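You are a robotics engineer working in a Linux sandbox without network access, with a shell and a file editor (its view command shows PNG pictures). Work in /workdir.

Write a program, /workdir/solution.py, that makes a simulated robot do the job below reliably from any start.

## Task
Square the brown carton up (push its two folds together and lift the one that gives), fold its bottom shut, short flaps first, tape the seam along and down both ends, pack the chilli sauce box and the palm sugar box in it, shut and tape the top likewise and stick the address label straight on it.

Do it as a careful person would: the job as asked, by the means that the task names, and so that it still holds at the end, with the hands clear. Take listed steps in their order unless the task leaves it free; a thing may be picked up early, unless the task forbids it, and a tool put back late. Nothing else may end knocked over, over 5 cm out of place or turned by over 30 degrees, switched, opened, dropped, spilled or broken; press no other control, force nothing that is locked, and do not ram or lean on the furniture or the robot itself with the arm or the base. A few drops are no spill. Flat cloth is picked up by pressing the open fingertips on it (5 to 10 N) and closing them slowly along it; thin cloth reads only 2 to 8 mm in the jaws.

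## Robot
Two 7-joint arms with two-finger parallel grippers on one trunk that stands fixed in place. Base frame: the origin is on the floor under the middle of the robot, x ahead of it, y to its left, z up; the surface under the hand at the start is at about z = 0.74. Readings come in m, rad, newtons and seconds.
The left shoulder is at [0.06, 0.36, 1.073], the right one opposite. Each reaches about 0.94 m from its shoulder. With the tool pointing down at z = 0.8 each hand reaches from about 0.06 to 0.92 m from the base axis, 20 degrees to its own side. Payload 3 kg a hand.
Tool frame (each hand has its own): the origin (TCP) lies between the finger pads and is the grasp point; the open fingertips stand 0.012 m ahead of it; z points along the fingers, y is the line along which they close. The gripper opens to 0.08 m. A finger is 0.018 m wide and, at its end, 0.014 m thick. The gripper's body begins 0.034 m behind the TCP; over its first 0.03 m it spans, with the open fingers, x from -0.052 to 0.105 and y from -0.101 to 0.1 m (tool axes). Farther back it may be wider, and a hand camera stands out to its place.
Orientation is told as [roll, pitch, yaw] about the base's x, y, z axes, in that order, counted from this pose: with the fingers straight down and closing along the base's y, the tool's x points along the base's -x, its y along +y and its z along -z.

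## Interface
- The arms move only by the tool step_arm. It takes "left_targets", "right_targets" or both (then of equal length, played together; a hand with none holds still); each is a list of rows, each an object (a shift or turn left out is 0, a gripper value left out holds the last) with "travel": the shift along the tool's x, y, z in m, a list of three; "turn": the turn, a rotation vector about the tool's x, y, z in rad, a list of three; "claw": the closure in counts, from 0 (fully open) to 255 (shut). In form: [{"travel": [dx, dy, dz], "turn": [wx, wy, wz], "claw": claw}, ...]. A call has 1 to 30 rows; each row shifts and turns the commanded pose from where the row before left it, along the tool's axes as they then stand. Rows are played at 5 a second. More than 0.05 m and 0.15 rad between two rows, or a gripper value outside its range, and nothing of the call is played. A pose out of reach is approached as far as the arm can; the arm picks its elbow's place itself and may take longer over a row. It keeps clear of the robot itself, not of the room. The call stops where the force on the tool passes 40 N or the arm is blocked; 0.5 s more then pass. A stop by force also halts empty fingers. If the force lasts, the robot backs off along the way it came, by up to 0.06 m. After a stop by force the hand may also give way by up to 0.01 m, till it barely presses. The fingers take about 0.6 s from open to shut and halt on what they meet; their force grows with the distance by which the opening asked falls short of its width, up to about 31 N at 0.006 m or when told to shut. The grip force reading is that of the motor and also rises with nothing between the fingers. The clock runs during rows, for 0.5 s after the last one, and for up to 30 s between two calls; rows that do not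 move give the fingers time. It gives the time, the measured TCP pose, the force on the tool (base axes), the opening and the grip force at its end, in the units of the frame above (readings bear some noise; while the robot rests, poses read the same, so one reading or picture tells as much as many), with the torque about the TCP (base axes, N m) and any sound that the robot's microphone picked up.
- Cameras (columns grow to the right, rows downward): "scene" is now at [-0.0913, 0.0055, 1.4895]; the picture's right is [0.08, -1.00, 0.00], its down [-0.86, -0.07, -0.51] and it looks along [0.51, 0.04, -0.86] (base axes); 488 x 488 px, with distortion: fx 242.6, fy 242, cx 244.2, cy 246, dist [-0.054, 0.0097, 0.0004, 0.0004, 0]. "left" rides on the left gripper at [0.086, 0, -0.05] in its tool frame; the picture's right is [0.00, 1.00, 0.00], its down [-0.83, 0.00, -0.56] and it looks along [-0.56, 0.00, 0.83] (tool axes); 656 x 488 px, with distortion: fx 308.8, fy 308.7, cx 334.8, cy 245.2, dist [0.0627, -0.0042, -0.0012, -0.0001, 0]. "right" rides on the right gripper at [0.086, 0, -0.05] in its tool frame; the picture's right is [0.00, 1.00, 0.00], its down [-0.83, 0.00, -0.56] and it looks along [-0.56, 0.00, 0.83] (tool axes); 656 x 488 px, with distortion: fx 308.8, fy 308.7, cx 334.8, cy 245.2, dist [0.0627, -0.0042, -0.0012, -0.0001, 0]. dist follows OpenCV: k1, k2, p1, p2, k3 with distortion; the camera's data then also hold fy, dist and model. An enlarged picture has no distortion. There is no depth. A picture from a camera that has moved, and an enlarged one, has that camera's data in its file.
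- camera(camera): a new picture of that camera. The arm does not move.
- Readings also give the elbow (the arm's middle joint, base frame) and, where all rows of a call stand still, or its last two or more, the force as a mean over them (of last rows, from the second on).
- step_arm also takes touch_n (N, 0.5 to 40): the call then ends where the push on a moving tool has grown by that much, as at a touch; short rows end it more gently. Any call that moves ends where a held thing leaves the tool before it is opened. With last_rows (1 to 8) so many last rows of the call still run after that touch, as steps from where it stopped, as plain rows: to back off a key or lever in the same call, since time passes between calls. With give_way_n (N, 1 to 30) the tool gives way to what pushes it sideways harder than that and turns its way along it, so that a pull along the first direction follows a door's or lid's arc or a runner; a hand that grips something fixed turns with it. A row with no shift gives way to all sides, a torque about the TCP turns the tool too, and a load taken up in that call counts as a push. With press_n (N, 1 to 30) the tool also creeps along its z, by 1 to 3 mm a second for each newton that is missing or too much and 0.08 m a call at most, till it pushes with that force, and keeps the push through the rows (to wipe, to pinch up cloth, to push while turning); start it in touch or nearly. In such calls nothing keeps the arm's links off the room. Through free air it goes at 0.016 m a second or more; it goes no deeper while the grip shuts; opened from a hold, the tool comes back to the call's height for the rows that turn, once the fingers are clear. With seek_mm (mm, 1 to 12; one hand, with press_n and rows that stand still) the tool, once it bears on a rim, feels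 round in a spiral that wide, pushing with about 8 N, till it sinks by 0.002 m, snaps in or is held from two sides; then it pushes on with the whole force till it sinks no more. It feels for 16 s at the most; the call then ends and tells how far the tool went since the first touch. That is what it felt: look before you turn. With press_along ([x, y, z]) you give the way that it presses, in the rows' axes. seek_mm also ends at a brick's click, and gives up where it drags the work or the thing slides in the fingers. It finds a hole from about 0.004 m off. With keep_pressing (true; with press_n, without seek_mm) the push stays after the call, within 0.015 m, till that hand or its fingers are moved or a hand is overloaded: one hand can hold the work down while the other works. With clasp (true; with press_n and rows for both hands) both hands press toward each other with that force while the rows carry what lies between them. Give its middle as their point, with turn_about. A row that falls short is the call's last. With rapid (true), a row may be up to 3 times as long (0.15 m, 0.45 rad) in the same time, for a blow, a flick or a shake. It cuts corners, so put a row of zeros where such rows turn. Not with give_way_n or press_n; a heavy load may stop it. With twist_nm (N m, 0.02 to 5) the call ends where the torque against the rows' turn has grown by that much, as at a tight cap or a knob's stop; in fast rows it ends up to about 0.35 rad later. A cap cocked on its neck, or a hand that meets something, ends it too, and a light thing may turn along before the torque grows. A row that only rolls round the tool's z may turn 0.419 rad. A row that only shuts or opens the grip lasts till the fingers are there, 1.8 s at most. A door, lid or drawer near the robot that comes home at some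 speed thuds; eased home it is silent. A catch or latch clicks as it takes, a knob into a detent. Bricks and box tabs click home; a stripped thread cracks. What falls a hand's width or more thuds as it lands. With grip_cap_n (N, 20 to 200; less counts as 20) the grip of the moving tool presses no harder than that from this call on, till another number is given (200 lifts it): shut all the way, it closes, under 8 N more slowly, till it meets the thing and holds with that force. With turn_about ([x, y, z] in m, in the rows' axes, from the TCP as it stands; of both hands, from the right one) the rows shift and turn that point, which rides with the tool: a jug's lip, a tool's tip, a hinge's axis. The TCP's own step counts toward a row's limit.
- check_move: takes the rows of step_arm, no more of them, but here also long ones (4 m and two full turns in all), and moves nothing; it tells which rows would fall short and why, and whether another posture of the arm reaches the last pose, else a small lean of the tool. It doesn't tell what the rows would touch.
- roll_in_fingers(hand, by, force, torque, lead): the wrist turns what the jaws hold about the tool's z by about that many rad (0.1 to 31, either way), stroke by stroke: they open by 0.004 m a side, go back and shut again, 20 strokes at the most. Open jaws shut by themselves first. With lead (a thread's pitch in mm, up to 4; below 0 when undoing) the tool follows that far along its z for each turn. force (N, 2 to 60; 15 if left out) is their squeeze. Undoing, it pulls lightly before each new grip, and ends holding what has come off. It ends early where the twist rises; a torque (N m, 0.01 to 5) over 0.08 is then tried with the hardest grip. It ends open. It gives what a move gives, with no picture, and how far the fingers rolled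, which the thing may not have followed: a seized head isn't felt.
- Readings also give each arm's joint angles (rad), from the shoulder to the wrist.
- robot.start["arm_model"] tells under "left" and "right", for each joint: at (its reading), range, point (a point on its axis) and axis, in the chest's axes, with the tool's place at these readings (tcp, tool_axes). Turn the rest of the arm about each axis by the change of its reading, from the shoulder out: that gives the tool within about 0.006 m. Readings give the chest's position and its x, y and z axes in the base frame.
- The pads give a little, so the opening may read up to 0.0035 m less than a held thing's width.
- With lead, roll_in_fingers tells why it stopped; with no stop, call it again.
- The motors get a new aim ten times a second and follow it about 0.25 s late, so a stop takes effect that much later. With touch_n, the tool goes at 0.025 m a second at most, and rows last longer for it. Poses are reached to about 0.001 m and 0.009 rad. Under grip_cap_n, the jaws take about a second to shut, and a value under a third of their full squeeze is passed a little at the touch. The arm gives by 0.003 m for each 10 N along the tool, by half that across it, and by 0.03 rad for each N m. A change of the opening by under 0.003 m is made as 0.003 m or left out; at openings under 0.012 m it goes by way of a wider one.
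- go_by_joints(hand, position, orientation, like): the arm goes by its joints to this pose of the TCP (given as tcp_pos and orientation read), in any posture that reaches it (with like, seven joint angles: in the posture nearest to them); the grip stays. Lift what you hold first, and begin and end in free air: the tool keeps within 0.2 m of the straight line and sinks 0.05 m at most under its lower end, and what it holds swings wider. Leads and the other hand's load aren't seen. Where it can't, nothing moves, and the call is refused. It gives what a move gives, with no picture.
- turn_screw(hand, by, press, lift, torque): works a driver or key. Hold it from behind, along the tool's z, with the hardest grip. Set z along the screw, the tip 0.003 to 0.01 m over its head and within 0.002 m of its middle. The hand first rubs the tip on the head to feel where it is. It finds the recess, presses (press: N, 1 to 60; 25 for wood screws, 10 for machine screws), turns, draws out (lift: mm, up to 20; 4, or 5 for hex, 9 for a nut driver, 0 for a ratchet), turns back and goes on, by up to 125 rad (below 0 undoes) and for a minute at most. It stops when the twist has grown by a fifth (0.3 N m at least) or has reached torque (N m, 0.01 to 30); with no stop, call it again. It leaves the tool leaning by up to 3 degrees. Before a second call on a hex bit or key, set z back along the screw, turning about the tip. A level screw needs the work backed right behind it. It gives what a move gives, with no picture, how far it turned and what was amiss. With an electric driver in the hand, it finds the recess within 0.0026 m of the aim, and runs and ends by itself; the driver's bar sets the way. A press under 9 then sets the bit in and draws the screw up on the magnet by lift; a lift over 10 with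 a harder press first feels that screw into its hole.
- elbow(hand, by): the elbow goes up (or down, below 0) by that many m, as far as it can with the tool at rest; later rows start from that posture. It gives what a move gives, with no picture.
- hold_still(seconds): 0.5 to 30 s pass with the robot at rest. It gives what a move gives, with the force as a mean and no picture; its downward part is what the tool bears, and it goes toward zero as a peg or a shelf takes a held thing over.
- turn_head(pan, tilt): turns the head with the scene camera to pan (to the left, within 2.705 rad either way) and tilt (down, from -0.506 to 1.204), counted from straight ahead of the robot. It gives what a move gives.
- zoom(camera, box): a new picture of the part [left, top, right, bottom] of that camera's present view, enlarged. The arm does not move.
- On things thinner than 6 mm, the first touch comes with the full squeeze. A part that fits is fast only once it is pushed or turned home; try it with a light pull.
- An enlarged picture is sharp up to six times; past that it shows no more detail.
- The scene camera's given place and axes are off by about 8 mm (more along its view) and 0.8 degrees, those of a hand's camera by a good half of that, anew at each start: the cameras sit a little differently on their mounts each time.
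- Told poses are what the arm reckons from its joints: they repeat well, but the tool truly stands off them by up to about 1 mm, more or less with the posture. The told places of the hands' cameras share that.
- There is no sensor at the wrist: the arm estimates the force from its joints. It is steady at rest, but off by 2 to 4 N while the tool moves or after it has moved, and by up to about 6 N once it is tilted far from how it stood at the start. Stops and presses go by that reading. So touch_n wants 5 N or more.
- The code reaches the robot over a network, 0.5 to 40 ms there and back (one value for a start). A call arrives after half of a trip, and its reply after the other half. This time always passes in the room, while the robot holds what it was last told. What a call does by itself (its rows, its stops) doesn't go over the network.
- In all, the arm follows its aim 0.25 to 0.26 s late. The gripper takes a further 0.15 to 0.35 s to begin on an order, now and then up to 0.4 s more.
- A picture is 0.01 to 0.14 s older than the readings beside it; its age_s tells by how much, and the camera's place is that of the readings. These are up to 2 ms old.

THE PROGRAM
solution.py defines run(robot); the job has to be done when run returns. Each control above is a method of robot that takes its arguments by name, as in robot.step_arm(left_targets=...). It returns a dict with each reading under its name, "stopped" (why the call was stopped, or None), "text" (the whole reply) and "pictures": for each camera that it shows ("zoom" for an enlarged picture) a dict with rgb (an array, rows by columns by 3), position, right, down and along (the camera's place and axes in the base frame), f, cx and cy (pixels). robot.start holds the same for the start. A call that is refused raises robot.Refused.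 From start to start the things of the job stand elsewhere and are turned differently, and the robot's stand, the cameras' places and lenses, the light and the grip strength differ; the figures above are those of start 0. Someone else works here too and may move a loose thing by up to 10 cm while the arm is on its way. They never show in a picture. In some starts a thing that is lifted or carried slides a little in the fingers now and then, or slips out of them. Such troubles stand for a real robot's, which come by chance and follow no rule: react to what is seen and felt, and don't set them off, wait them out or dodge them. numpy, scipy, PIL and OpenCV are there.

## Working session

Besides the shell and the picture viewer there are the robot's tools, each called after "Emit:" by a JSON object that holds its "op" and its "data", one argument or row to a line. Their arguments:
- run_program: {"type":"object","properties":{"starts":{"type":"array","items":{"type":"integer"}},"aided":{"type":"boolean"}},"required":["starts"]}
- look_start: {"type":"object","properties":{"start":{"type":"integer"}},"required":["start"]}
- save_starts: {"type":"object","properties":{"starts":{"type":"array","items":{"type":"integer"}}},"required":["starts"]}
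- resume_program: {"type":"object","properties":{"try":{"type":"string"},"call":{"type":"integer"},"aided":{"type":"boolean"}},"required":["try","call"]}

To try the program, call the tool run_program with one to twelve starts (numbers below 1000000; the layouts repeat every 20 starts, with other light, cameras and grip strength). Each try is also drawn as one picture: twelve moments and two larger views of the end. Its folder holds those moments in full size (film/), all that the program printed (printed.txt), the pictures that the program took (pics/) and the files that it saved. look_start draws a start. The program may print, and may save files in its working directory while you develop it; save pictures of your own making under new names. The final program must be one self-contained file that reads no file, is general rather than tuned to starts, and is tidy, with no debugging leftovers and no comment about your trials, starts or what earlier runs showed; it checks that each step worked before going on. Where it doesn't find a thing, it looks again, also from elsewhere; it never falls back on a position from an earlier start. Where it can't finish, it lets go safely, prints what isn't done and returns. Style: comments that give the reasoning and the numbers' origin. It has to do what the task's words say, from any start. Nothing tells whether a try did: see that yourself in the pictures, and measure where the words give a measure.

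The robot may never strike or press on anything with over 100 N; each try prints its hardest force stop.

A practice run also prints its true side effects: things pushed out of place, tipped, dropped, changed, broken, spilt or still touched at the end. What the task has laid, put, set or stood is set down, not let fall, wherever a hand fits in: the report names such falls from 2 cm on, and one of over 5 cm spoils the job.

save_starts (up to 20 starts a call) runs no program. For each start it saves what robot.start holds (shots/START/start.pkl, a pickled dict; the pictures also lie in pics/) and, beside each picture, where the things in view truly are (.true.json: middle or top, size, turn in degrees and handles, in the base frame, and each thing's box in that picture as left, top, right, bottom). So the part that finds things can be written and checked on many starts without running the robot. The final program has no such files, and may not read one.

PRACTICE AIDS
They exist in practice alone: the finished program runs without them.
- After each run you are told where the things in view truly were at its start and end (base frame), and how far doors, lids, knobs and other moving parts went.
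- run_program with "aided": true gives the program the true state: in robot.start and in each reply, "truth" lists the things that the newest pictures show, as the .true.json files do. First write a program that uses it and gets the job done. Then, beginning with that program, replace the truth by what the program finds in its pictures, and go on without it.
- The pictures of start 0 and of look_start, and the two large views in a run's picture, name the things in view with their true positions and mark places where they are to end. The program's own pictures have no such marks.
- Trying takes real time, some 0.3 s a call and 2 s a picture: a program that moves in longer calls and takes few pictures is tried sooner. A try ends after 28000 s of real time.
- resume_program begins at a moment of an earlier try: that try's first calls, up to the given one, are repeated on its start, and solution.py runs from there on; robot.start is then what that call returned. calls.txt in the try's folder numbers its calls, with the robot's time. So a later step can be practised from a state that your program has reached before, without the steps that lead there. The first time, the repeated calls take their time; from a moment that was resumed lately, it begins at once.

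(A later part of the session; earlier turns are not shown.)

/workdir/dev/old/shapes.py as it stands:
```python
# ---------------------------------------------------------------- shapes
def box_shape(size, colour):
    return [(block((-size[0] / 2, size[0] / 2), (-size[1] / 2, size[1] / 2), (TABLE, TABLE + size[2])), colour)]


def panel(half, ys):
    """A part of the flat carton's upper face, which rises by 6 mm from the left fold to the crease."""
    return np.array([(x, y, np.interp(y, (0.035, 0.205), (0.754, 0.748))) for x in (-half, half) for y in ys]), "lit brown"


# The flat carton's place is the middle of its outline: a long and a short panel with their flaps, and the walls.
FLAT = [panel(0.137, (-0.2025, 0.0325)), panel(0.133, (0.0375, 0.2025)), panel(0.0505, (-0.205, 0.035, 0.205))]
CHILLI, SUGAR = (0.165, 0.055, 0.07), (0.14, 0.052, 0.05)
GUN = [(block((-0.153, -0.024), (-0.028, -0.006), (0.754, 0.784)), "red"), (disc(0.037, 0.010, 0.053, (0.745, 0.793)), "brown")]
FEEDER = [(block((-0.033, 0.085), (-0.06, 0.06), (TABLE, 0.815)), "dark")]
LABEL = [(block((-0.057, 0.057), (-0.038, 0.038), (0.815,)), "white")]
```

View /tmp/a.png

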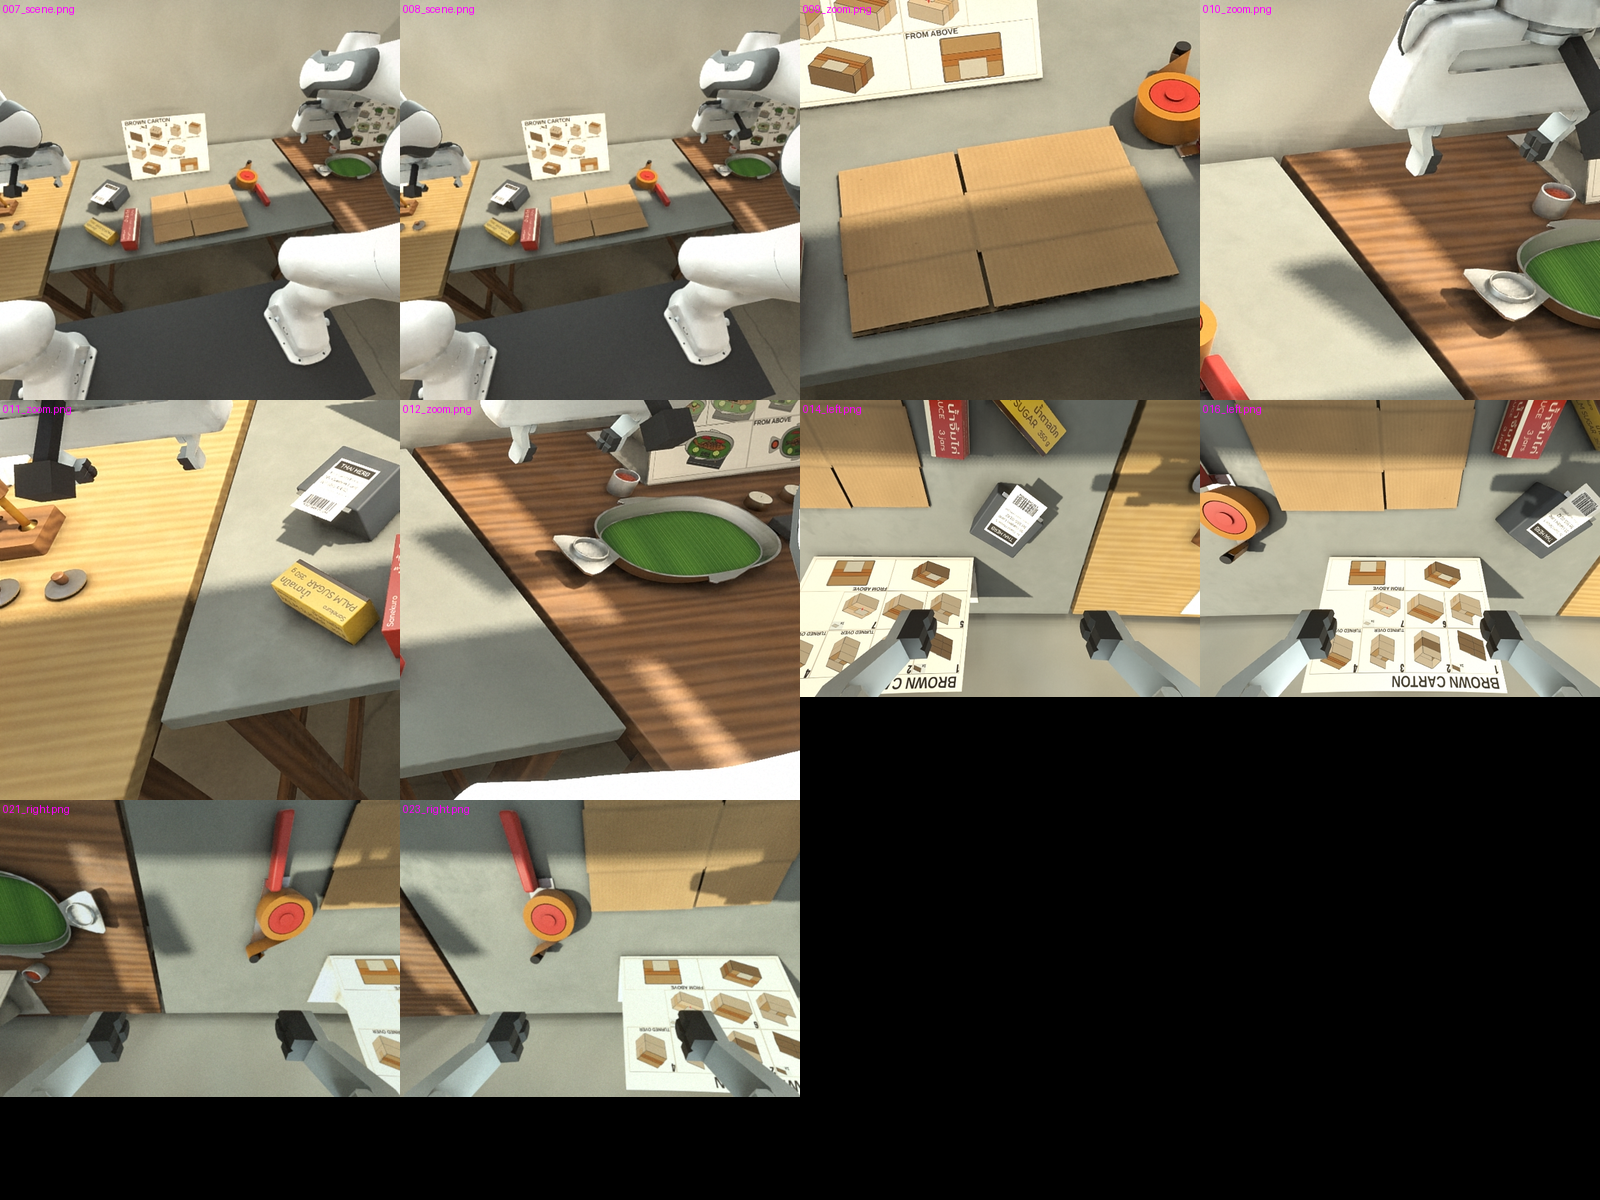

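```bash
cd /workdir/dev && wc -l *.py | tail -40; cat eyes.py
```

```text
    40 e1.py
    65 e2.py
    49 e3.py
     4 ed.py
   144 eyes.py
    27 findset.py
   115 flaps.py
    23 gripset.py
   200 gun.py
    12 gunset.py
    21 ikset.py
   218 job.py
    41 kin.py
    57 label.py
    11 labset.py
    19 lib.py
    38 locset.py
    15 margins.py
    13 mont.py
    29 parkset.py
    86 plan.py
    16 res.py
    13 rollset.py
    10 rooms.py
    42 shapes.py
   231 sight.py
    14 sq.py
    11 sq17.py
    44 sweep.py
    23 sweep2.py
    23 tapeset.py
    23 tapeset2.py
    24 tiltset.py
    18 truth.py
    44 vis.py
    14 wallset.py
    21 wayset.py
    85 wrap.py
    33 xdrop.py
  2788 total
# ---------------------------------------------------------------- finding things
def within(hand, p, radius):
    """The point, drawn in level toward the hand's shoulder till it lies no farther from it than `radius`."""
    out = at_height(p, 0) - SHOULDER[hand]
    return p - out * max(0, 1 - radius / np.linalg.norm(out))


class Thing:
    """A loose thing: the shapes that it may lie in, the headings to try and, if given, plainer shapes to search for.

    The search for it begins `inset` from the table's left end.
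    """

    def __init__(self, name, shapes, yaws, roughs=None, inset=-0.05):
        self.name, self.shapes, self.yaws, self.roughs, self.inset = name, shapes, yaws, roughs or shapes, inset
        self.shape, self.place = shapes[0], None

    def footprint(self):
        return footprint(self.shape, self.place)

    def best_fit(self, picture, shape, place):
        """Shape, place and share of the outline found, starting from this guess.

        From some sides one shape half fits another, so a middling fit is compared with those of the others.
        """
        fits = [(shape, *fit([picture], shape, place))]
        if len(self.shapes) > 1 and 0.3 < fits[0][2] < 0.8:
            fits += [(other, *fit([picture], other, guess)) for other, rough in zip(self.shapes, self.roughs)
                     for guess in search(picture, rough, *around(place, 0.08), self.yaws)]
        return max(fits, key=lambda result: result[2])


class Eyes:
    def __init__(self, robot, arms):
        self.robot, self.arms = robot, arms
        self.mounts = {camera: np.zeros(6) for camera in ("scene", *HANDS)}
        robot.turn_head(pan=-0.2, tilt=0.85)  # has the whole reach of both arms in view
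        self.scene = self.look("scene")
        self.front, self.left = table_edges(self.scene)

    def look(self, camera):
        return Picture(self.robot.camera(camera=camera)["pictures"][camera], self.mounts[camera])

    def close_up(self, shape, place, margin=0.04):
        """An enlarged picture of the shape from the head, which stays as it is."""
        corners = place.points(np.vstack([corners for corners, _ in shape]))
        pixels = self.scene.project(corners)
        half = min(np.ptp(pixels, axis=0).max() / 2 + margin * self.scene.scale(corners).max(), self.scene.size.min() / 2)
        middle = np.clip((pixels.min(0) + pixels.max(0)) / 2, half, self.scene.size - half)
        box = [int(v) for v in (*(middle - half), *(middle + half))]
        return Picture(self.robot.zoom(camera="scene", box=box)["pictures"]["zoom"], self.mounts["scene"])

    def look_down(self, hand, target, yaw, height=1.02):
        """The hand's picture from above, with `target` in its middle, as far as the arm's reach allows."""
        # The camera stands 0.086 behind the TCP and looks 34 degrees ahead.
        p = at_height(target, height) - rot(Z, yaw) @ X * (0.6 * (height + 0.05 - TABLE) - 0.086)
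        with suppress(Short):
            self.arms.go(hand, (within(hand, p, 0.72), down(yaw)))
        return self.look(hand)

    def find(self, thing, hands=HANDS, least=0.6):
        """Look where the thing was last; else search the table from the head, and then with the cameras of these (free) hands.

        It is found once the share `least` of its outline lies on edges in a picture.
        """
        def pictures():
            yield self.look("scene")
            for hand in hands:
                for y in (0.25, -0.05) if hand == "left" else (-0.6, -0.3):
                    yield self.look_down(hand, (self.front + 0.2, y), 0, 1.12)
                self.arms.withdraw(hand)

        def guesses():
            if thing.place:
                yield self.close_up(thing.shape, thing.place), thing.shape, thing.place
            for picture in pictures():
                table = (self.front, self.front + 0.57), (self.left - 1.28, self.left - thing.inset)
                found = [(rank, shape, place) for shape, rough in zip(thing.shapes, thing.roughs)
                         for rank, place in enumerate(search(picture, rough, *table, thing.yaws))]
                for _, shape, place in sorted(found, key=lambda guess: guess[0]):
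                    yield self.close_up(shape, place) if picture.mount is self.mounts["scene"] else picture, shape, place

        for guess in guesses():
            shape, place, share = thing.best_fit(*guess)
            if share > least:
                self.arms.withdraw(*hands)
                thing.shape, thing.place = shape, place
                return place
        raise Trouble(f"the {thing.name} is not to be seen")

    def calibrate(self, flat):
        """Find how the three cameras sit on their mounts, from five views of the flat carton."""
        def view(camera, picture):
            seen = search(picture, FLAT_ROUGH, *around(place, 0.05), place.yaw + np.arange(-3, 4, 3))
            return camera, picture, best_of(picture, flat.shape, [place, *seen])[0]

        for _ in range(3):
            flat.place = None
            place = self.find(flat, least=0.4)  # till the mounts are known, the outline misses by a few mm
            views = [view("scene", self.close_up(flat.shape, place))]
            for hand, side in zip(HANDS, (1, -1)):
                for y, yaw in ((0.05, 90), (0.17, 10)):
                    views.append(view(hand, self.look_down(hand, place(0, side * y, 0), place.yaw - side * yaw)))
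                self.arms.withdraw(hand)
            flat.place, share = adjust(views, flat.shape, place)
            # The views only agree if the carton lay still all the while.
            self.scene = self.look("scene")
            if share > 0.6 and fit([self.close_up(flat.shape, place)], flat.shape, flat.place)[0].near(flat.place, 0.003, 1):
                self.front, self.left = table_edges(self.scene)
                return
            for mount in self.mounts.values():
                mount[:] = 0
        raise Trouble("the cameras do not agree on where the carton lies")

    def approach(self, hand, thing, look):
        """Bring the hand over the thing, which may have been moved meanwhile; `look` goes there and takes the picture."""
        for _ in range(4):
            expected = thing.place
            shape, place, share = thing.best_fit(look(expected), thing.shape, expected)
            if share > 0.5:
                thing.shape, thing.place = shape, place
                if place.near(expected, 0.015, 8):
                    return place
            else:
                self.arms.withdraw(hand)
                self.find(thing, [hand])
        raise Trouble(f"the {thing.name} is not where the head sees it")

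    def locate(self, shape, place, state, in_view=1.0):
        """Check that the carton has this shape and stands near `place`; gives its exact place.

        `in_view` is the share of its outline that the left arm is sure to leave free.
        """
        reaches = (0.02, 0.012, 0.006, 0.004)
        for _ in range(3):
            picture = self.close_up(shape, place, 0.06)
            seen, share = fit([picture], shape, place, reaches)
            if share < 0.8 * in_view:
                shifts = grid(*[np.arange(-0.09, 0.1, 0.03)] * 2, 0).reshape(-1, 3)
                seen, share = best_of(picture, shape, [place.changed(*shift) for shift in shifts], reaches=reaches)
            if share > 0.65 * in_view and seen.near(place, 0.04, 10):
                return seen
            place = seen
        raise Trouble(f"the carton is not {state}")
```

```bash
cd /workdir/dev && cat sight.py
```

```text
# ---------------------------------------------------------------- pictures
# Hue is the angle of (log R/G, log G/B) against the grey table, in degrees.
HUES = {"red": (-45, 28), "plain red": (-45, 28), "brown": (33, 68), "lit brown": (33, 68), "yellow": (66, 120), "warm": (-45, 68)}
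CELL = 0.004


class Picture:
    """A camera's picture; `mount` is the shift (m) and turn (rad) of the true camera against the told one."""

    def __init__(self, data, mount):
        self.mount = mount
        self.position = np.array(data["position"])
        self.axes = np.column_stack([data[axis] for axis in ("right", "down", "along")])
        self.focal = np.array([data["f"], data.get("fy", data["f"])])
        self.middle = np.array([data["cx"], data["cy"]])
        self.lens = data.get("dist", np.zeros(4))[:4]
        self.size = np.array(data["rgb"].shape[1::-1])
        rgb = cv2.GaussianBlur(data["rgb"].astype(np.float32), (0, 0), 0.7) + 4
        self.chroma = -np.diff(np.log(rgb), axis=2)
        self.warmth = (rgb[..., 0] - rgb[..., 2]) / (rgb[..., 0] + rgb[..., 2])
        self.light = rgb.mean(2)
        self.glare = np.clip((self.light - 170) / 50, 0, 1)
        self.burnt = rgb[..., 0] > 250  # in full sun the red channel is cut off, which turns brown toward yellow
        # Colours are told against the table, which fills the plainer half of the space before the robot.
        pixels = self.project(grid(np.arange(0.4, 0.85, 0.01), np.arange(-0.75, 0.35, 0.01), TABLE))
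        pixels = pixels[self.holds(pixels)].astype(int)
        chroma, light = self.chroma[pixels[:, 1], pixels[:, 0]], self.light[pixels[:, 1], pixels[:, 0]]
        plain = np.argsort(chroma.sum(1))[:len(pixels) // 2]
        self.grey, self.table_light = (np.median(chroma[plain], 0), np.median(light[plain])) if len(plain) else (0, 128)
        self.grey_warmth = np.tanh(np.sum(self.grey) / 2)

    def project(self, points):
        p = ((points - self.position) @ self.axes - self.mount[:3]) @ Rotation.from_rotvec(self.mount[3:]).as_matrix()
        depth = np.maximum(p[..., 2], 0.01)
        x, y = p[..., 0] / depth, p[..., 1] / depth
        k1, k2, p1, p2 = self.lens
        r2 = np.minimum(x * x + y * y, 4)
        bulge = 1 + k1 * r2 + k2 * r2 * r2
        return self.middle + self.focal * np.stack([x * bulge + 2 * p1 * x * y + p2 * (r2 + 2 * x * x),
                                                    y * bulge + 2 * p2 * x * y + p1 * (r2 + 2 * y * y)], -1)

    def scale(self, points):
        """Pixels per metre at these points."""
        return self.focal[0] / np.maximum((points - self.position) @ self.axes[:, 2], 0.01)

    def holds(self, pixels):
        return np.all((pixels >= 1) & (pixels < self.size - 2), -1)

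    def read(self, image, pixels):
        return ndimage.map_coordinates(image, [pixels[..., 1], pixels[..., 0]], order=1, mode="nearest")

    def shows(self, colour):
        """Where the picture has this colour, from 0 to 1; glare on the glossy things leaves only a tint."""
        a, b = np.moveaxis(self.chroma - self.grey, 2, 0)
        if colour == "white":
            return np.clip(0.5 + np.log(self.light / self.table_light) / 2, 0, 1) * np.clip(2 - np.hypot(a, b) / 0.2, 0, 1)
        hue, (low, high) = np.degrees(np.arctan2(b, a)), HUES[colour]
        depth = np.hypot(a, b) * (1 if "brown" in colour else 1 + 2 * self.glare)
        return np.clip((depth - 0.14) / 0.12, 0, 1) * ((hue > low) & (hue < high + 25 * self.burnt * ("brown" in colour)))

    def profiles(self, colour, lines):
        """Along lines of pixels that run out of a thing: a measure that falls by about 1 at its edge."""
        light, warmth = self.read(self.light, lines), self.read(self.warmth, lines) - self.grey_warmth
        if colour == "white":
            return 2 * light / light.max(1, keepdims=True)
        if colour == "lit brown":  # only the upper face counts, not the shaded board below it
            return 4 * warmth * light / light.max(1, keepdims=True)
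        if colour == "brown":
            return 4 * warmth
        redness = 1.5 * self.read((self.chroma - self.grey) @ (1, -1), lines)  # tells red from wood
        if colour == "plain red":
            return np.maximum(redness, 0)
        # The boxes' white print and stripes belong to them too.
        return np.clip(np.maximum(redness if colour == "red" else 3 * warmth, 2.5 * np.log(light / light[:, -1:]) - 0.2), 0, 1)


def grid(xs, ys, z):
    return np.stack(np.broadcast_arrays(xs[:, None], ys[None, :], z), -1)


def block(xs, ys, zs):
    return np.array([(x, y, z) for x in xs for y in ys for z in zs])


def disc(x, y, radius, zs):
    return np.array([(x + radius * cos(a), y + radius * sin(a), z) for a in range(0, 360, 15) for z in zs])


def hull(points):
    """Indices of the convex outline of points in a plane, counter-clockwise."""
    return cv2.convexHull(np.float32(points), returnPoints=False)[:, 0]


def depth_in(polygon, points):
    """How far the points lie inside a convex, counter-clockwise polygon (below 0: outside)."""
    sides = np.roll(polygon, -1, 0) - polygon
    inward = np.column_stack([-sides[:, 1], sides[:, 0]]) / np.linalg.norm(sides, axis=1)[:, None]
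    return (points @ inward.T - (polygon * inward).sum(1)).min(-1)


def around(place, reach):
    return [(middle - reach, middle + reach) for middle in place.origin[:2]]


# A shape is a list of convex parts (corners, colour) in its own place; a part without a colour only hides others.

def search(picture, shape, xs, ys, yaws):
    """Up to four places, the best first, where the shape's colours stand out from what is round them."""
    reach = int(max(np.abs(corners[:, :2]).max() for corners, _ in shape) * 1.42 / CELL) + 5
    xs, ys = (np.arange(low - reach * CELL, high + reach * CELL, CELL) for low, high in (xs, ys))
    solids = []
    for corners, colour in shape:
        if colour:
            # A cell is filled if the colour shows at both the part's foot and its top above that cell.
            image = picture.shows(colour)
            levels = [picture.project(grid(xs, ys, z)) for z in (corners[:, 2].min(), corners[:, 2].max())]
            solid = np.min([picture.read(image, px) * picture.holds(px) for px in levels], 0)
            solids.append((corners[hull(corners[:, :2])], np.float32(solid)))
    cells = grid(*[np.arange(-reach, reach + 1) * CELL] * 2, 0)
    scores = np.zeros((len(yaws), len(xs) - 2 * reach, len(ys) - 2 * reach))
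    for score, yaw in zip(scores, yaws):
        for foot, solid in solids:
            depth = depth_in(foot[:, :2], (cells @ rot(Z, yaw))[..., :2])
            inside, ring = depth > 0.001, (depth < -0.004) & (depth > -0.016)
            score += cv2.matchTemplate(solid, np.float32(inside / inside.sum() - ring / ring.sum()), cv2.TM_CCORR) / len(solids)
    best = scores.max(0)
    peaks = np.argwhere((best == ndimage.maximum_filter(best, 35)) & (best > 0.15))
    return [Place(xs[i + reach], ys[j + reach], yaws[scores[:, i, j].argmax()])
            for i, j in sorted(peaks, key=lambda peak: -best[tuple(peak)])[:4]]


def outline(picture, shape, place):
    """Points 4 mm apart on the shape's outline in the picture, their outward normals there and their colours."""
    rings = []
    for corners, _ in shape:
        pixels = picture.project(place.points(corners))
        order = hull(pixels)
        rings.append((corners[order], pixels[order]))
    points, normals, colours = [], [], []
    for (corners, pixels), (_, colour) in zip(rings, shape):
        for a, b, side in zip(corners, np.roll(corners, -1, 0), np.roll(pixels, -1, 0) - pixels) if colour else ():
            count = round(np.linalg.norm(b - a) / CELL)
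            if count < 2 or not side.any():
                continue
            along, normal = a + (b - a) * (np.arange(count)[:, None] + 0.5) / count, unit([side[1], -side[0]])
            seen, out = picture.project(place.points(along)), picture.scale(place.points(along))[:, None] * normal
            free = picture.holds(seen)
            for other in (ring for _, ring in rings if ring is not pixels):
                free &= (depth_in(other, seen + 0.0005 * out) < 0) & (depth_in(other, seen + 0.008 * out) < 0)
            points += list(along[free])
            normals += [normal] * free.sum()
            colours += [colour] * free.sum()
    return np.reshape(points, (-1, 3)), np.reshape(normals, (-1, 2)), np.array(colours)


class Edges:
    """Where the picture has the steepest edge within `reach` (m) of each point of a shape's outline."""

    def __init__(self, picture, shape, place, reach):
        points, normals, colours = outline(picture, shape, place)
        self.picture, self.count = picture, len(points)
        pixels, scale = picture.project(place.points(points)), picture.scale(place.points(points))
        steps = np.linspace(-1.25, 1.25, 41) * np.maximum(reach * scale, 3)[:, None]
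        lines = pixels[:, None] + steps[..., None] * normals[:, None]
        profile = np.zeros(steps.shape)
        for colour in set(colours):
            profile[colours == colour] = picture.profiles(colour, lines[colours == colour])
        fall = -ndimage.gaussian_filter1d(profile, 1.5, axis=1, order=1, mode="nearest")
        rows, peak = np.arange(len(points)), 4 + fall[:, 4:-4].argmax(1)
        before, top, after = (fall[rows, peak + i] for i in (-1, 0, 1))
        offset = steps[rows, peak] + (steps[:, 1] - steps[:, 0]) * (after - before) / np.maximum(2 * (2 * top - before - after), 1e-6)
        contrast = profile[rows, np.maximum(peak - 8, 0)] - profile[rows, np.minimum(peak + 8, 40)]
        found = (contrast > 0.2) & (top >= before) & (top >= after)
        self.points, self.normals, self.scale = points[found], normals[found], scale[found]
        self.pixels = (pixels + offset[:, None] * normals)[found]

    def misses(self, place):
        """How far (m) the outline at this place lies from the edges found."""
        return ((self.picture.project(place.points(self.points)) - self.pixels) * self.normals).sum(1) / self.scale

    def hits(self, place):
        return np.sum(np.abs(self.misses(place)) < 0.0025)


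def fit(pictures, shape, place, reaches=(0.012, 0.006, 0.004)):
    """Move the shape onto its edges in the pictures; also gives the share of the outline that then lies on one."""
    for reach in reaches:
        edges = [Edges(picture, shape, place, reach) for picture in pictures]

        def misses(change):
            # The weak pull toward the start settles what the edges leave open.
            return np.concatenate([e.misses(place.changed(*change * place.SLACK)) for e in edges] + [3e-5 * change])

        place = place.changed(*optimize.least_squares(misses, 0 * place.SLACK, loss="cauchy", f_scale=reach / 4).x * place.SLACK)
    return place, sum(e.hits(place) for e in edges) / max(sum(e.count for e in edges), 20)


def best_of(picture, shape, guesses, **how):
    return max((fit([picture], shape, guess, **how) for guess in guesses), key=lambda result: result[1])


def adjust(views, shape, place):
    """Find the cameras' mounts, and with them the shape's true place, from views (camera, picture, place seen)."""
    cameras = {camera: picture.mount for camera, picture, _ in views}
    # The stated errors of the mounts (8 mm and 0.8 degrees; hands: 0.6 of that) weigh against edges good to 3 mm,
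    # since the points along one edge err together.
    spread = np.concatenate([np.repeat((0.008, 0.014), 3) * (1 if camera == "scene" else 0.6) for camera in cameras])
    edges = [Edges(picture, shape, seen, 0.01) for _, picture, seen in views]
    values = np.concatenate([[*place.origin[:2], place.yaw], *cameras.values()])

    def misses(values):
        for mount, part in zip(cameras.values(), values[3:].reshape(-1, 6)):
            mount[:] = part
        return np.concatenate([e.misses(Place(*values[:3])) for e in edges] + [0.003 * values[3:] / spread])

    for reach in (0.01, 0.005, 0.004):
        values = optimize.least_squares(misses, values, loss="soft_l1", f_scale=reach / 4, x_scale="jac").x
        misses(values)
        edges = [Edges(picture, shape, Place(*values[:3]), max(reach / 2, 0.004)) for _, picture, _ in views]
    return Place(*values[:3]), min(e.hits(Place(*values[:3])) / max(e.count, 20) for e in edges)


def table_edges(picture):
    """x of the table's front edge, where it gets darker, and y of its left one, where the grey gives way to wood."""
    xs, ys = np.arange(0.15, 0.65, 0.002), np.arange(-0.45, 0.2, 0.005)
    light = np.log(np.median(picture.read(picture.light, picture.project(grid(xs, ys, TABLE))), 1))
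    # Before the top's edge come 15 mm of its shaded side, then the darker floor.
    front = xs[20 + np.argmax(2 * light[22:] - light[18:-4] - light[:-22] - np.abs(light[22:] - np.log(picture.table_light)))]
    xs, ys = front + np.arange(0.03, 0.35, 0.005), np.arange(0, 0.75, 0.002)
    warm = picture.read(picture.warmth, picture.project(grid(xs, ys, TABLE))) > picture.grey_warmth + 0.1
    return front, ys[np.cumsum(warm.mean(0) - 0.6).argmin()] - 0.01
```

```bash
cd /workdir/dev && cat shapes.py plan.py boxes.py
```

```text
# ---------------------------------------------------------------- the things' shapes, measured in pictures
def box_shape(size, colour):
    return [(block((-size[0] / 2, size[0] / 2), (-size[1] / 2, size[1] / 2), (TABLE, TABLE + size[2])), colour)]


def panel(half, ys):
    """A part of the flat carton's upper face, which rises by 6 mm from the left fold to the crease."""
    return np.array([(x, y, np.interp(y, (0.035, 0.205), (0.754, 0.748))) for x in (-half, half) for y in ys]), "lit brown"


# The flat carton's place is the middle of its outline: a long and a short panel with their flaps, and the walls.
FLAT = [panel(0.137, (-0.2025, 0.0325)), panel(0.133, (0.0375, 0.2025)), panel(0.0505, (-0.2042, 0.035, 0.2042))]
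FLAT_ROUGH = [panel(0.135, (-0.204, 0.204))]
CHILLI, SUGAR = (0.165, 0.055, 0.07), (0.14, 0.052, 0.05)
GUN_MID = 0.769
GUN = [(block((-0.153, -0.024), (-0.028, -0.006), (0.754, 0.784)), "plain red"), (disc(0.037, 0.010, 0.053, (0.745, 0.793)), "brown")]
# Fallen on its other face, it has its plate over much of the roll.
GUN_OVER = [(block((-0.153, -0.024), (0.006, 0.028), (0.745, 0.773)), "plain red"), (disc(0.035, -0.010, 0.053, (0.743, 0.791)), "brown"),
            (np.array([(0.14, 0.057, 0.796), (-0.043, 0.032, 0.796), (-0.043, -0.023, 0.796), (0.062, -0.023, 0.796)]), None)]


def gun_on_edge(side, pitch):
    """The gun standing on its roll (`side` 1) or its roller (-1), its plate toward -`side` y, its handle `pitch` degrees down."""
    roller = np.vstack([disc(0.1415, -0.0495, 0.012, (0.74, 0.793)), block((0.037,), (-0.04, 0.06), (0.745, 0.793))])
    parts = [(corners - GUN_MID * Z) @ (rot(Y, -pitch) @ rot(X, -90 * side)).T for corners in (GUN[0][0], GUN[1][0], roller)]
    lift = TABLE - np.vstack(parts)[:, 2].min()
    return [(corners + lift * Z, colour) for corners, colour in zip(parts, ("plain red", "brown", None))]


def gun_on_edge_rough(heights):
    """To search for, upright blocks: the sloping handle in two pieces at these heights, and the roll."""
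    return [(block(xs, (-0.015, 0.015), (z - 0.013, z + 0.013)), "red") for xs, z in zip(((-0.147, -0.105), (-0.105, -0.06)), heights)
            ] + [(block((-0.01, 0.09), (-0.024, 0.024), (0.765, 0.825)), "warm")]


GUN_ON_ROLLER = gun_on_edge(-1, 6.5)
GUN_SHAPES = [GUN, GUN_OVER, gun_on_edge(1, 21), gun_on_edge(1, 0), GUN_ON_ROLLER]
GUN_ROUGHS = [GUN, GUN_OVER, *map(gun_on_edge_rough, ((0.759, 0.775), (0.82, 0.82), (0.754, 0.759)))]
# The feeder is told in its label's place.
FEEDER_TOP = 0.815
FEEDER = [(block((-0.033, 0.085), (-0.06, 0.06), (TABLE, FEEDER_TOP)), None)]
LABEL = [(block((-0.057, 0.057), (-0.038, 0.038), (FEEDER_TOP,)), "white")]
# ---------------------------------------------------------------- room on the table
def patch(xs, ys):
    return block(xs, ys, (TABLE,))[[0, 2, 3, 1]]


def footprint(shape, place):
    """The shape's parts seen from above, as convex polygons."""
    return [place.points(corners[hull(corners[:, :2])]) for corners, _ in shape]


def gap(these, those):
    """The least room between two lists of convex polygons (below 0: they overlap)."""
    def apart(a, b):
        sides = np.roll(a, -1, 0) - a
        outward = np.column_stack([sides[:, 1], -sides[:, 0]]) / np.linalg.norm(sides, axis=1)[:, None]
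        return ((b @ outward.T).min(0) - (a * outward).sum(1)).max()

    return min(max(apart(a[:, :2], b[:, :2]), apart(b[:, :2], a[:, :2])) for a in these for b in those)


# What the carton, the hands and the left wrist sweep round the work place, lower than the other things' tops.
WORK_ROOM = [patch((-0.15, 0.15), (-0.295, 0.25)), patch((-0.105, 0.105), (-0.345, 0.31))]
WRIST_ROOM = [patch((-0.06, 0.1), (0.31, 0.46))]
# What the open fingers need round a box's middle.
FINGER_ROOM = [patch((-0.02, 0.02), (-0.06, 0.06))]
# What the left hand and its camera sweep before the label, in the label's place.
LABEL_ROOM = [patch((-0.2, 0), (-0.05, 0.115))]


def placed(place, polygons):
    return [place.points(polygon) for polygon in polygons]


def choose_work_place(front, fixed):
    """Near the table's front edge, and as near as `fixed` things allow to where both arms have most range in their joints."""
    def cost(place):
        room = gap(placed(place, WORK_ROOM + WRIST_ROOM), fixed)
        return abs(place.origin[0] - 0.5) + abs(place.origin[1] + 0.08) + 0.004 * abs(place.yaw - 15) + 20 * max(0.015 - room, 0)

    # The standing carton's near corner lies 0.12 before its middle.
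    return min((Place(front + x, y, yaw) for x in (0.135, 0.15) for y in np.arange(-0.34, 0.02, 0.01) for yaw in (5, 10, 15, 20)), key=cost)


def choose_sliding_way(start, goal, fixed):
    """The flat carton's places from `start` to `goal`, by a detour where it would otherwise rub on `fixed` things."""
    def way(between):
        return [a.toward(b, share) for a, b in ((start, between), (between, goal)) for share in (0.25, 0.5, 0.75, 1)]

    def cost(change):
        rooms = [gap(footprint(FLAT_ROUGH, place), fixed) for place in way(half.changed(*change))]
        return np.hypot(*change[:2]) + 0.001 * abs(change[2]) + 20 * np.maximum(0.015 - np.array(rooms), 0).sum()

    half, turn = start.toward(goal, 0.5), goal.yaw - start.yaw
    changes = [(x, y, share * turn) for x in (-0.03, 0, 0.03) for y in np.arange(-0.15, 0.07, 0.03) for share in (-0.5, 0, 0.5)]
    return [start, *way(half.changed(*min(changes, key=cost)))]


def on_table(foot, front, left):
    """How far a footprint lies inside the table's front and left edges."""
    return min(foot[0][:, 0].min() - front, left - foot[0][:, 1].max())


def choose_parking(box, taken, front, left):
    """The nearest spot at the table's left end that is clear of `taken` and leaves room for the fingers."""
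    def cost(place):
        foot = footprint(box.shape, place)
        room = min(gap(foot, taken + others), gap(placed(place, FINGER_ROOM), others) + 0.01, on_table(foot, front, left) + 0.01)
        return np.linalg.norm(place.origin - box.place.origin) + 0.001 * abs(place.yaw + 45) + 20 * max(0.025 - room, 0)

    others = box.neighbours()
    spots = grid(front + np.arange(0.04, 0.5, 0.015), left - np.arange(0.04, 0.25, 0.015), 0).reshape(-1, 3)
    spots = spots[np.linalg.norm(spots - SHOULDER["left"], axis=1) < 0.77]  # the reach of a hand that points down
    return min((Place(x, y, yaw) for x, y, _ in spots for yaw in (-90, -60, -30, 0, 15)), key=cost)


def choose_free_spot(box, level, front, left):
    """The nearest spot that the box can be drawn to where nothing beside it reaches up to the fingers' `level`."""
    def cost(place):
        rubbing = now - min(gap(footprint(box.shape, box.place.toward(place, share)), others) for share in (0.25, 0.5, 1))
        crowded = 0.005 - gap(placed(place, FINGER_ROOM), box.neighbours(level))
        overhang = -0.015 - on_table(footprint(box.shape, place), front, left)
        return np.linalg.norm(place.origin - box.place.origin) + 20 * np.maximum((rubbing, crowded, overhang), 0).sum()

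    others = box.neighbours()
    now = min(gap(box.footprint(), others), 0.005)
    return min((box.place.moved(x, y) for x in np.arange(-0.12, 0.13, 0.02) for y in np.arange(-0.05, 0.06, 0.01)), key=cost)
# ---------------------------------------------------------------- boxes
PACKING_DEPTH = 0.004


class Box(Thing):
    """A box that stands as it was put or, after a fall, lies on its side."""

    def __init__(self, name, size, colour):
        super().__init__(name, [box_shape(size, colour), box_shape((size[0], size[2], size[1]), colour)], range(-90, 90, 5))
        self.colour, self.beside = colour, []

    @property
    def size(self):
        return np.ptp(self.shape[0][0], axis=0)

    def neighbours(self, level=TABLE):
        """The footprints of the things beside it that reach up over this level."""
        return [part for thing in self.beside if thing.place and thing.shape[0][0][:, 2].max() > level for part in thing.footprint()]

    def best_fit(self, picture, shape, place):
        """What lies against the things beside it in the picture, or is hidden by them, does not count."""
        hiding = [(place.local(thing.place.points(thing.shape[0][0])), None) for thing in self.beside if thing.place]
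        standing, lying = [(shape, *fit([picture], shape + hiding, place)) for shape in self.shapes]
        return lying if lying[2] > standing[2] + 0.15 else standing


def over_box(box, place, height):
    """The left hand's pose over the box; of the two headings, the one that leaves the wrist room to turn toward the carton."""
    return place(0, 0, TABLE + box.size[2] + height), down(wrap(place.yaw + 30, 180) - 30)


def drag_box(arms, box, spot):
    """Press two spread fingertips on the box's top and draw it to `spot`."""
    arms.go("left", (*over_box(box, box.place, TIP + 0.008), claw(0.025)), step=0.02)
    with suppress(Blocked):
        # 4 mm too deep make 12 N.
        arms.go("left", [over_box(box, place, TIP - 0.004) for place in (box.place, spot)], step=0.004)
    arms.shift("left", 0.03 * Z)


def held_by_middle(arms, eyes, box, depth):
    """Whether the hand's picture has the box's top both near its end under the camera and well beyond the fingers."""
    picture, (p, R) = eyes.look("left"), arms.pose("left")
    colour = picture.shows(box.colour)
    patches = [p + grid(x + np.arange(0, 0.015, 0.002), np.arange(-0.016, 0.017, 0.002), -depth) @ R.T
               for x in (box.size[0] / 2 - 0.022, -0.05)]
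    return all(picture.read(colour, picture.project(points)).mean() > 0.25 for points in patches)


def grip_box(arms, eyes, box, depth):
    """Take the box across its width with the left hand, the TCP `depth` under its top."""
    def look(place):
        arms.go("left", [raised(over_box(box, place, 0), 0.18, OPEN), over_box(box, place, 0.08)])
        return eyes.look("left")

    level = TABLE + box.size[2] - depth - TIP
    for _ in range(5):
        place = eyes.approach("left", box, look)
        if gap(placed(place, FINGER_ROOM), box.neighbours(level)) < -0.005:
            drag_box(arms, box, choose_free_spot(box, level, eyes.front, eyes.left))
        else:
            arms.go("left", over_box(box, place, 0.025))
            with suppress(Blocked):
                if (not arms.go("left", over_box(box, place, -depth), step=0.005, touch_n=12)
                        and abs(arms.grip("left", SHUT) - box.size[1]) < 0.004 and held_by_middle(arms, eyes, box, depth)):
                    return
            arms.grip("left", OPEN)
        arms.withdraw("left")
        eyes.find(box, ["left"])
    raise Trouble(f"the {box.name} does not come between the fingers")


def check_held(arms, box):
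    if arms.width("left") < box.size[1] / 2:
        raise Slipped(f"the {box.name} slipped")


def set_down(arms, box, pose):
    """Lower the held box gently to this pose, or till it stands, and let it go."""
    check_held(arms, box)
    arms.go("left", raised(pose, -0.002), step=0.003, touch_n=8)
    arms.grip("left", claw(box.size[1] + 0.016))


def park_box(arms, eyes, box, spot):
    depth = min(0.012, box.size[2] - 0.046)  # which keeps the hand's body 5 mm over the feeder's top
    grip_box(arms, eyes, box, depth)
    goal = over_box(box, spot, -depth)
    arms.go("left", [arms.shifted("left", 0.09 * Z), raised(goal, 0.09), raised(goal, 0.035)], step=0.03)  # just over the feeder's top
    set_down(arms, box, goal)


def pack_box(arms, box, carton, side, roll, height):
    """Set the held box along the far (`side` 1) or the near wall (-1), with the TCP going down to `height`.

    The hand's body is wider than the carton, so the box is held by its very top, and the hand is
    rolled by `roll` degrees to lift that side of its body over the spread flap.
    """
    level, rolled = carton.axes @ down(-90), carton.axes @ rot(Y, -side * roll) @ down(-90)
    q = carton(side * 0.028, -0.02, height)
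    way = [arms.aim["left"], *[(carton(side * 0.042, -0.02, z), level) for z in (1.02, 0.93)], (at_height(q, 0.88), rolled), (q + 0.025 * Z, rolled)]
    with suppress(Blocked):
        arms.go("left", way[1:], step=0.03)
        check_held(arms, box)
        arms.go("left", (q, rolled), step=0.003, touch_n=10)
    if arms.pose("left")[0][2] > height + 0.02:  # it has come down on something, so it goes back to the table
        start = over_box(box, box.place, -PACKING_DEPTH)
        arms.go("left", [*way[2::-1], raised(start, 0.035)], step=0.03)
        return set_down(arms, box, start)
    arms.grip("left", claw(box.size[1] + 0.008))
    arms.shift("left", carton.axes @ (-0.005 * side, 0, 0.03), step=0.006)
    arms.go("left", (carton(0, -0.02, 0.92), level))


def packed(arms, eyes, box, carton):
    """Whether the box's colour fills a good part of the size of its top inside the carton, seen from the left hand."""
    p, R = arms.aim["left"]
    arms.go("left", [(at_height(p, 1.02), R), (carton(0, -0.02, 1.02), carton.axes @ down(-90), OPEN)])
    picture = eyes.look("left")
    inside = carton.points(grid(np.arange(-0.08, 0.08, CELL), np.arange(-0.115, 0.115, CELL), TABLE + 0.006 + box.size[2]))
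    return picture.read(picture.shows(box.colour), picture.project(inside)).sum() * CELL ** 2 > 0.3 * box.size[0] * box.size[1]
```

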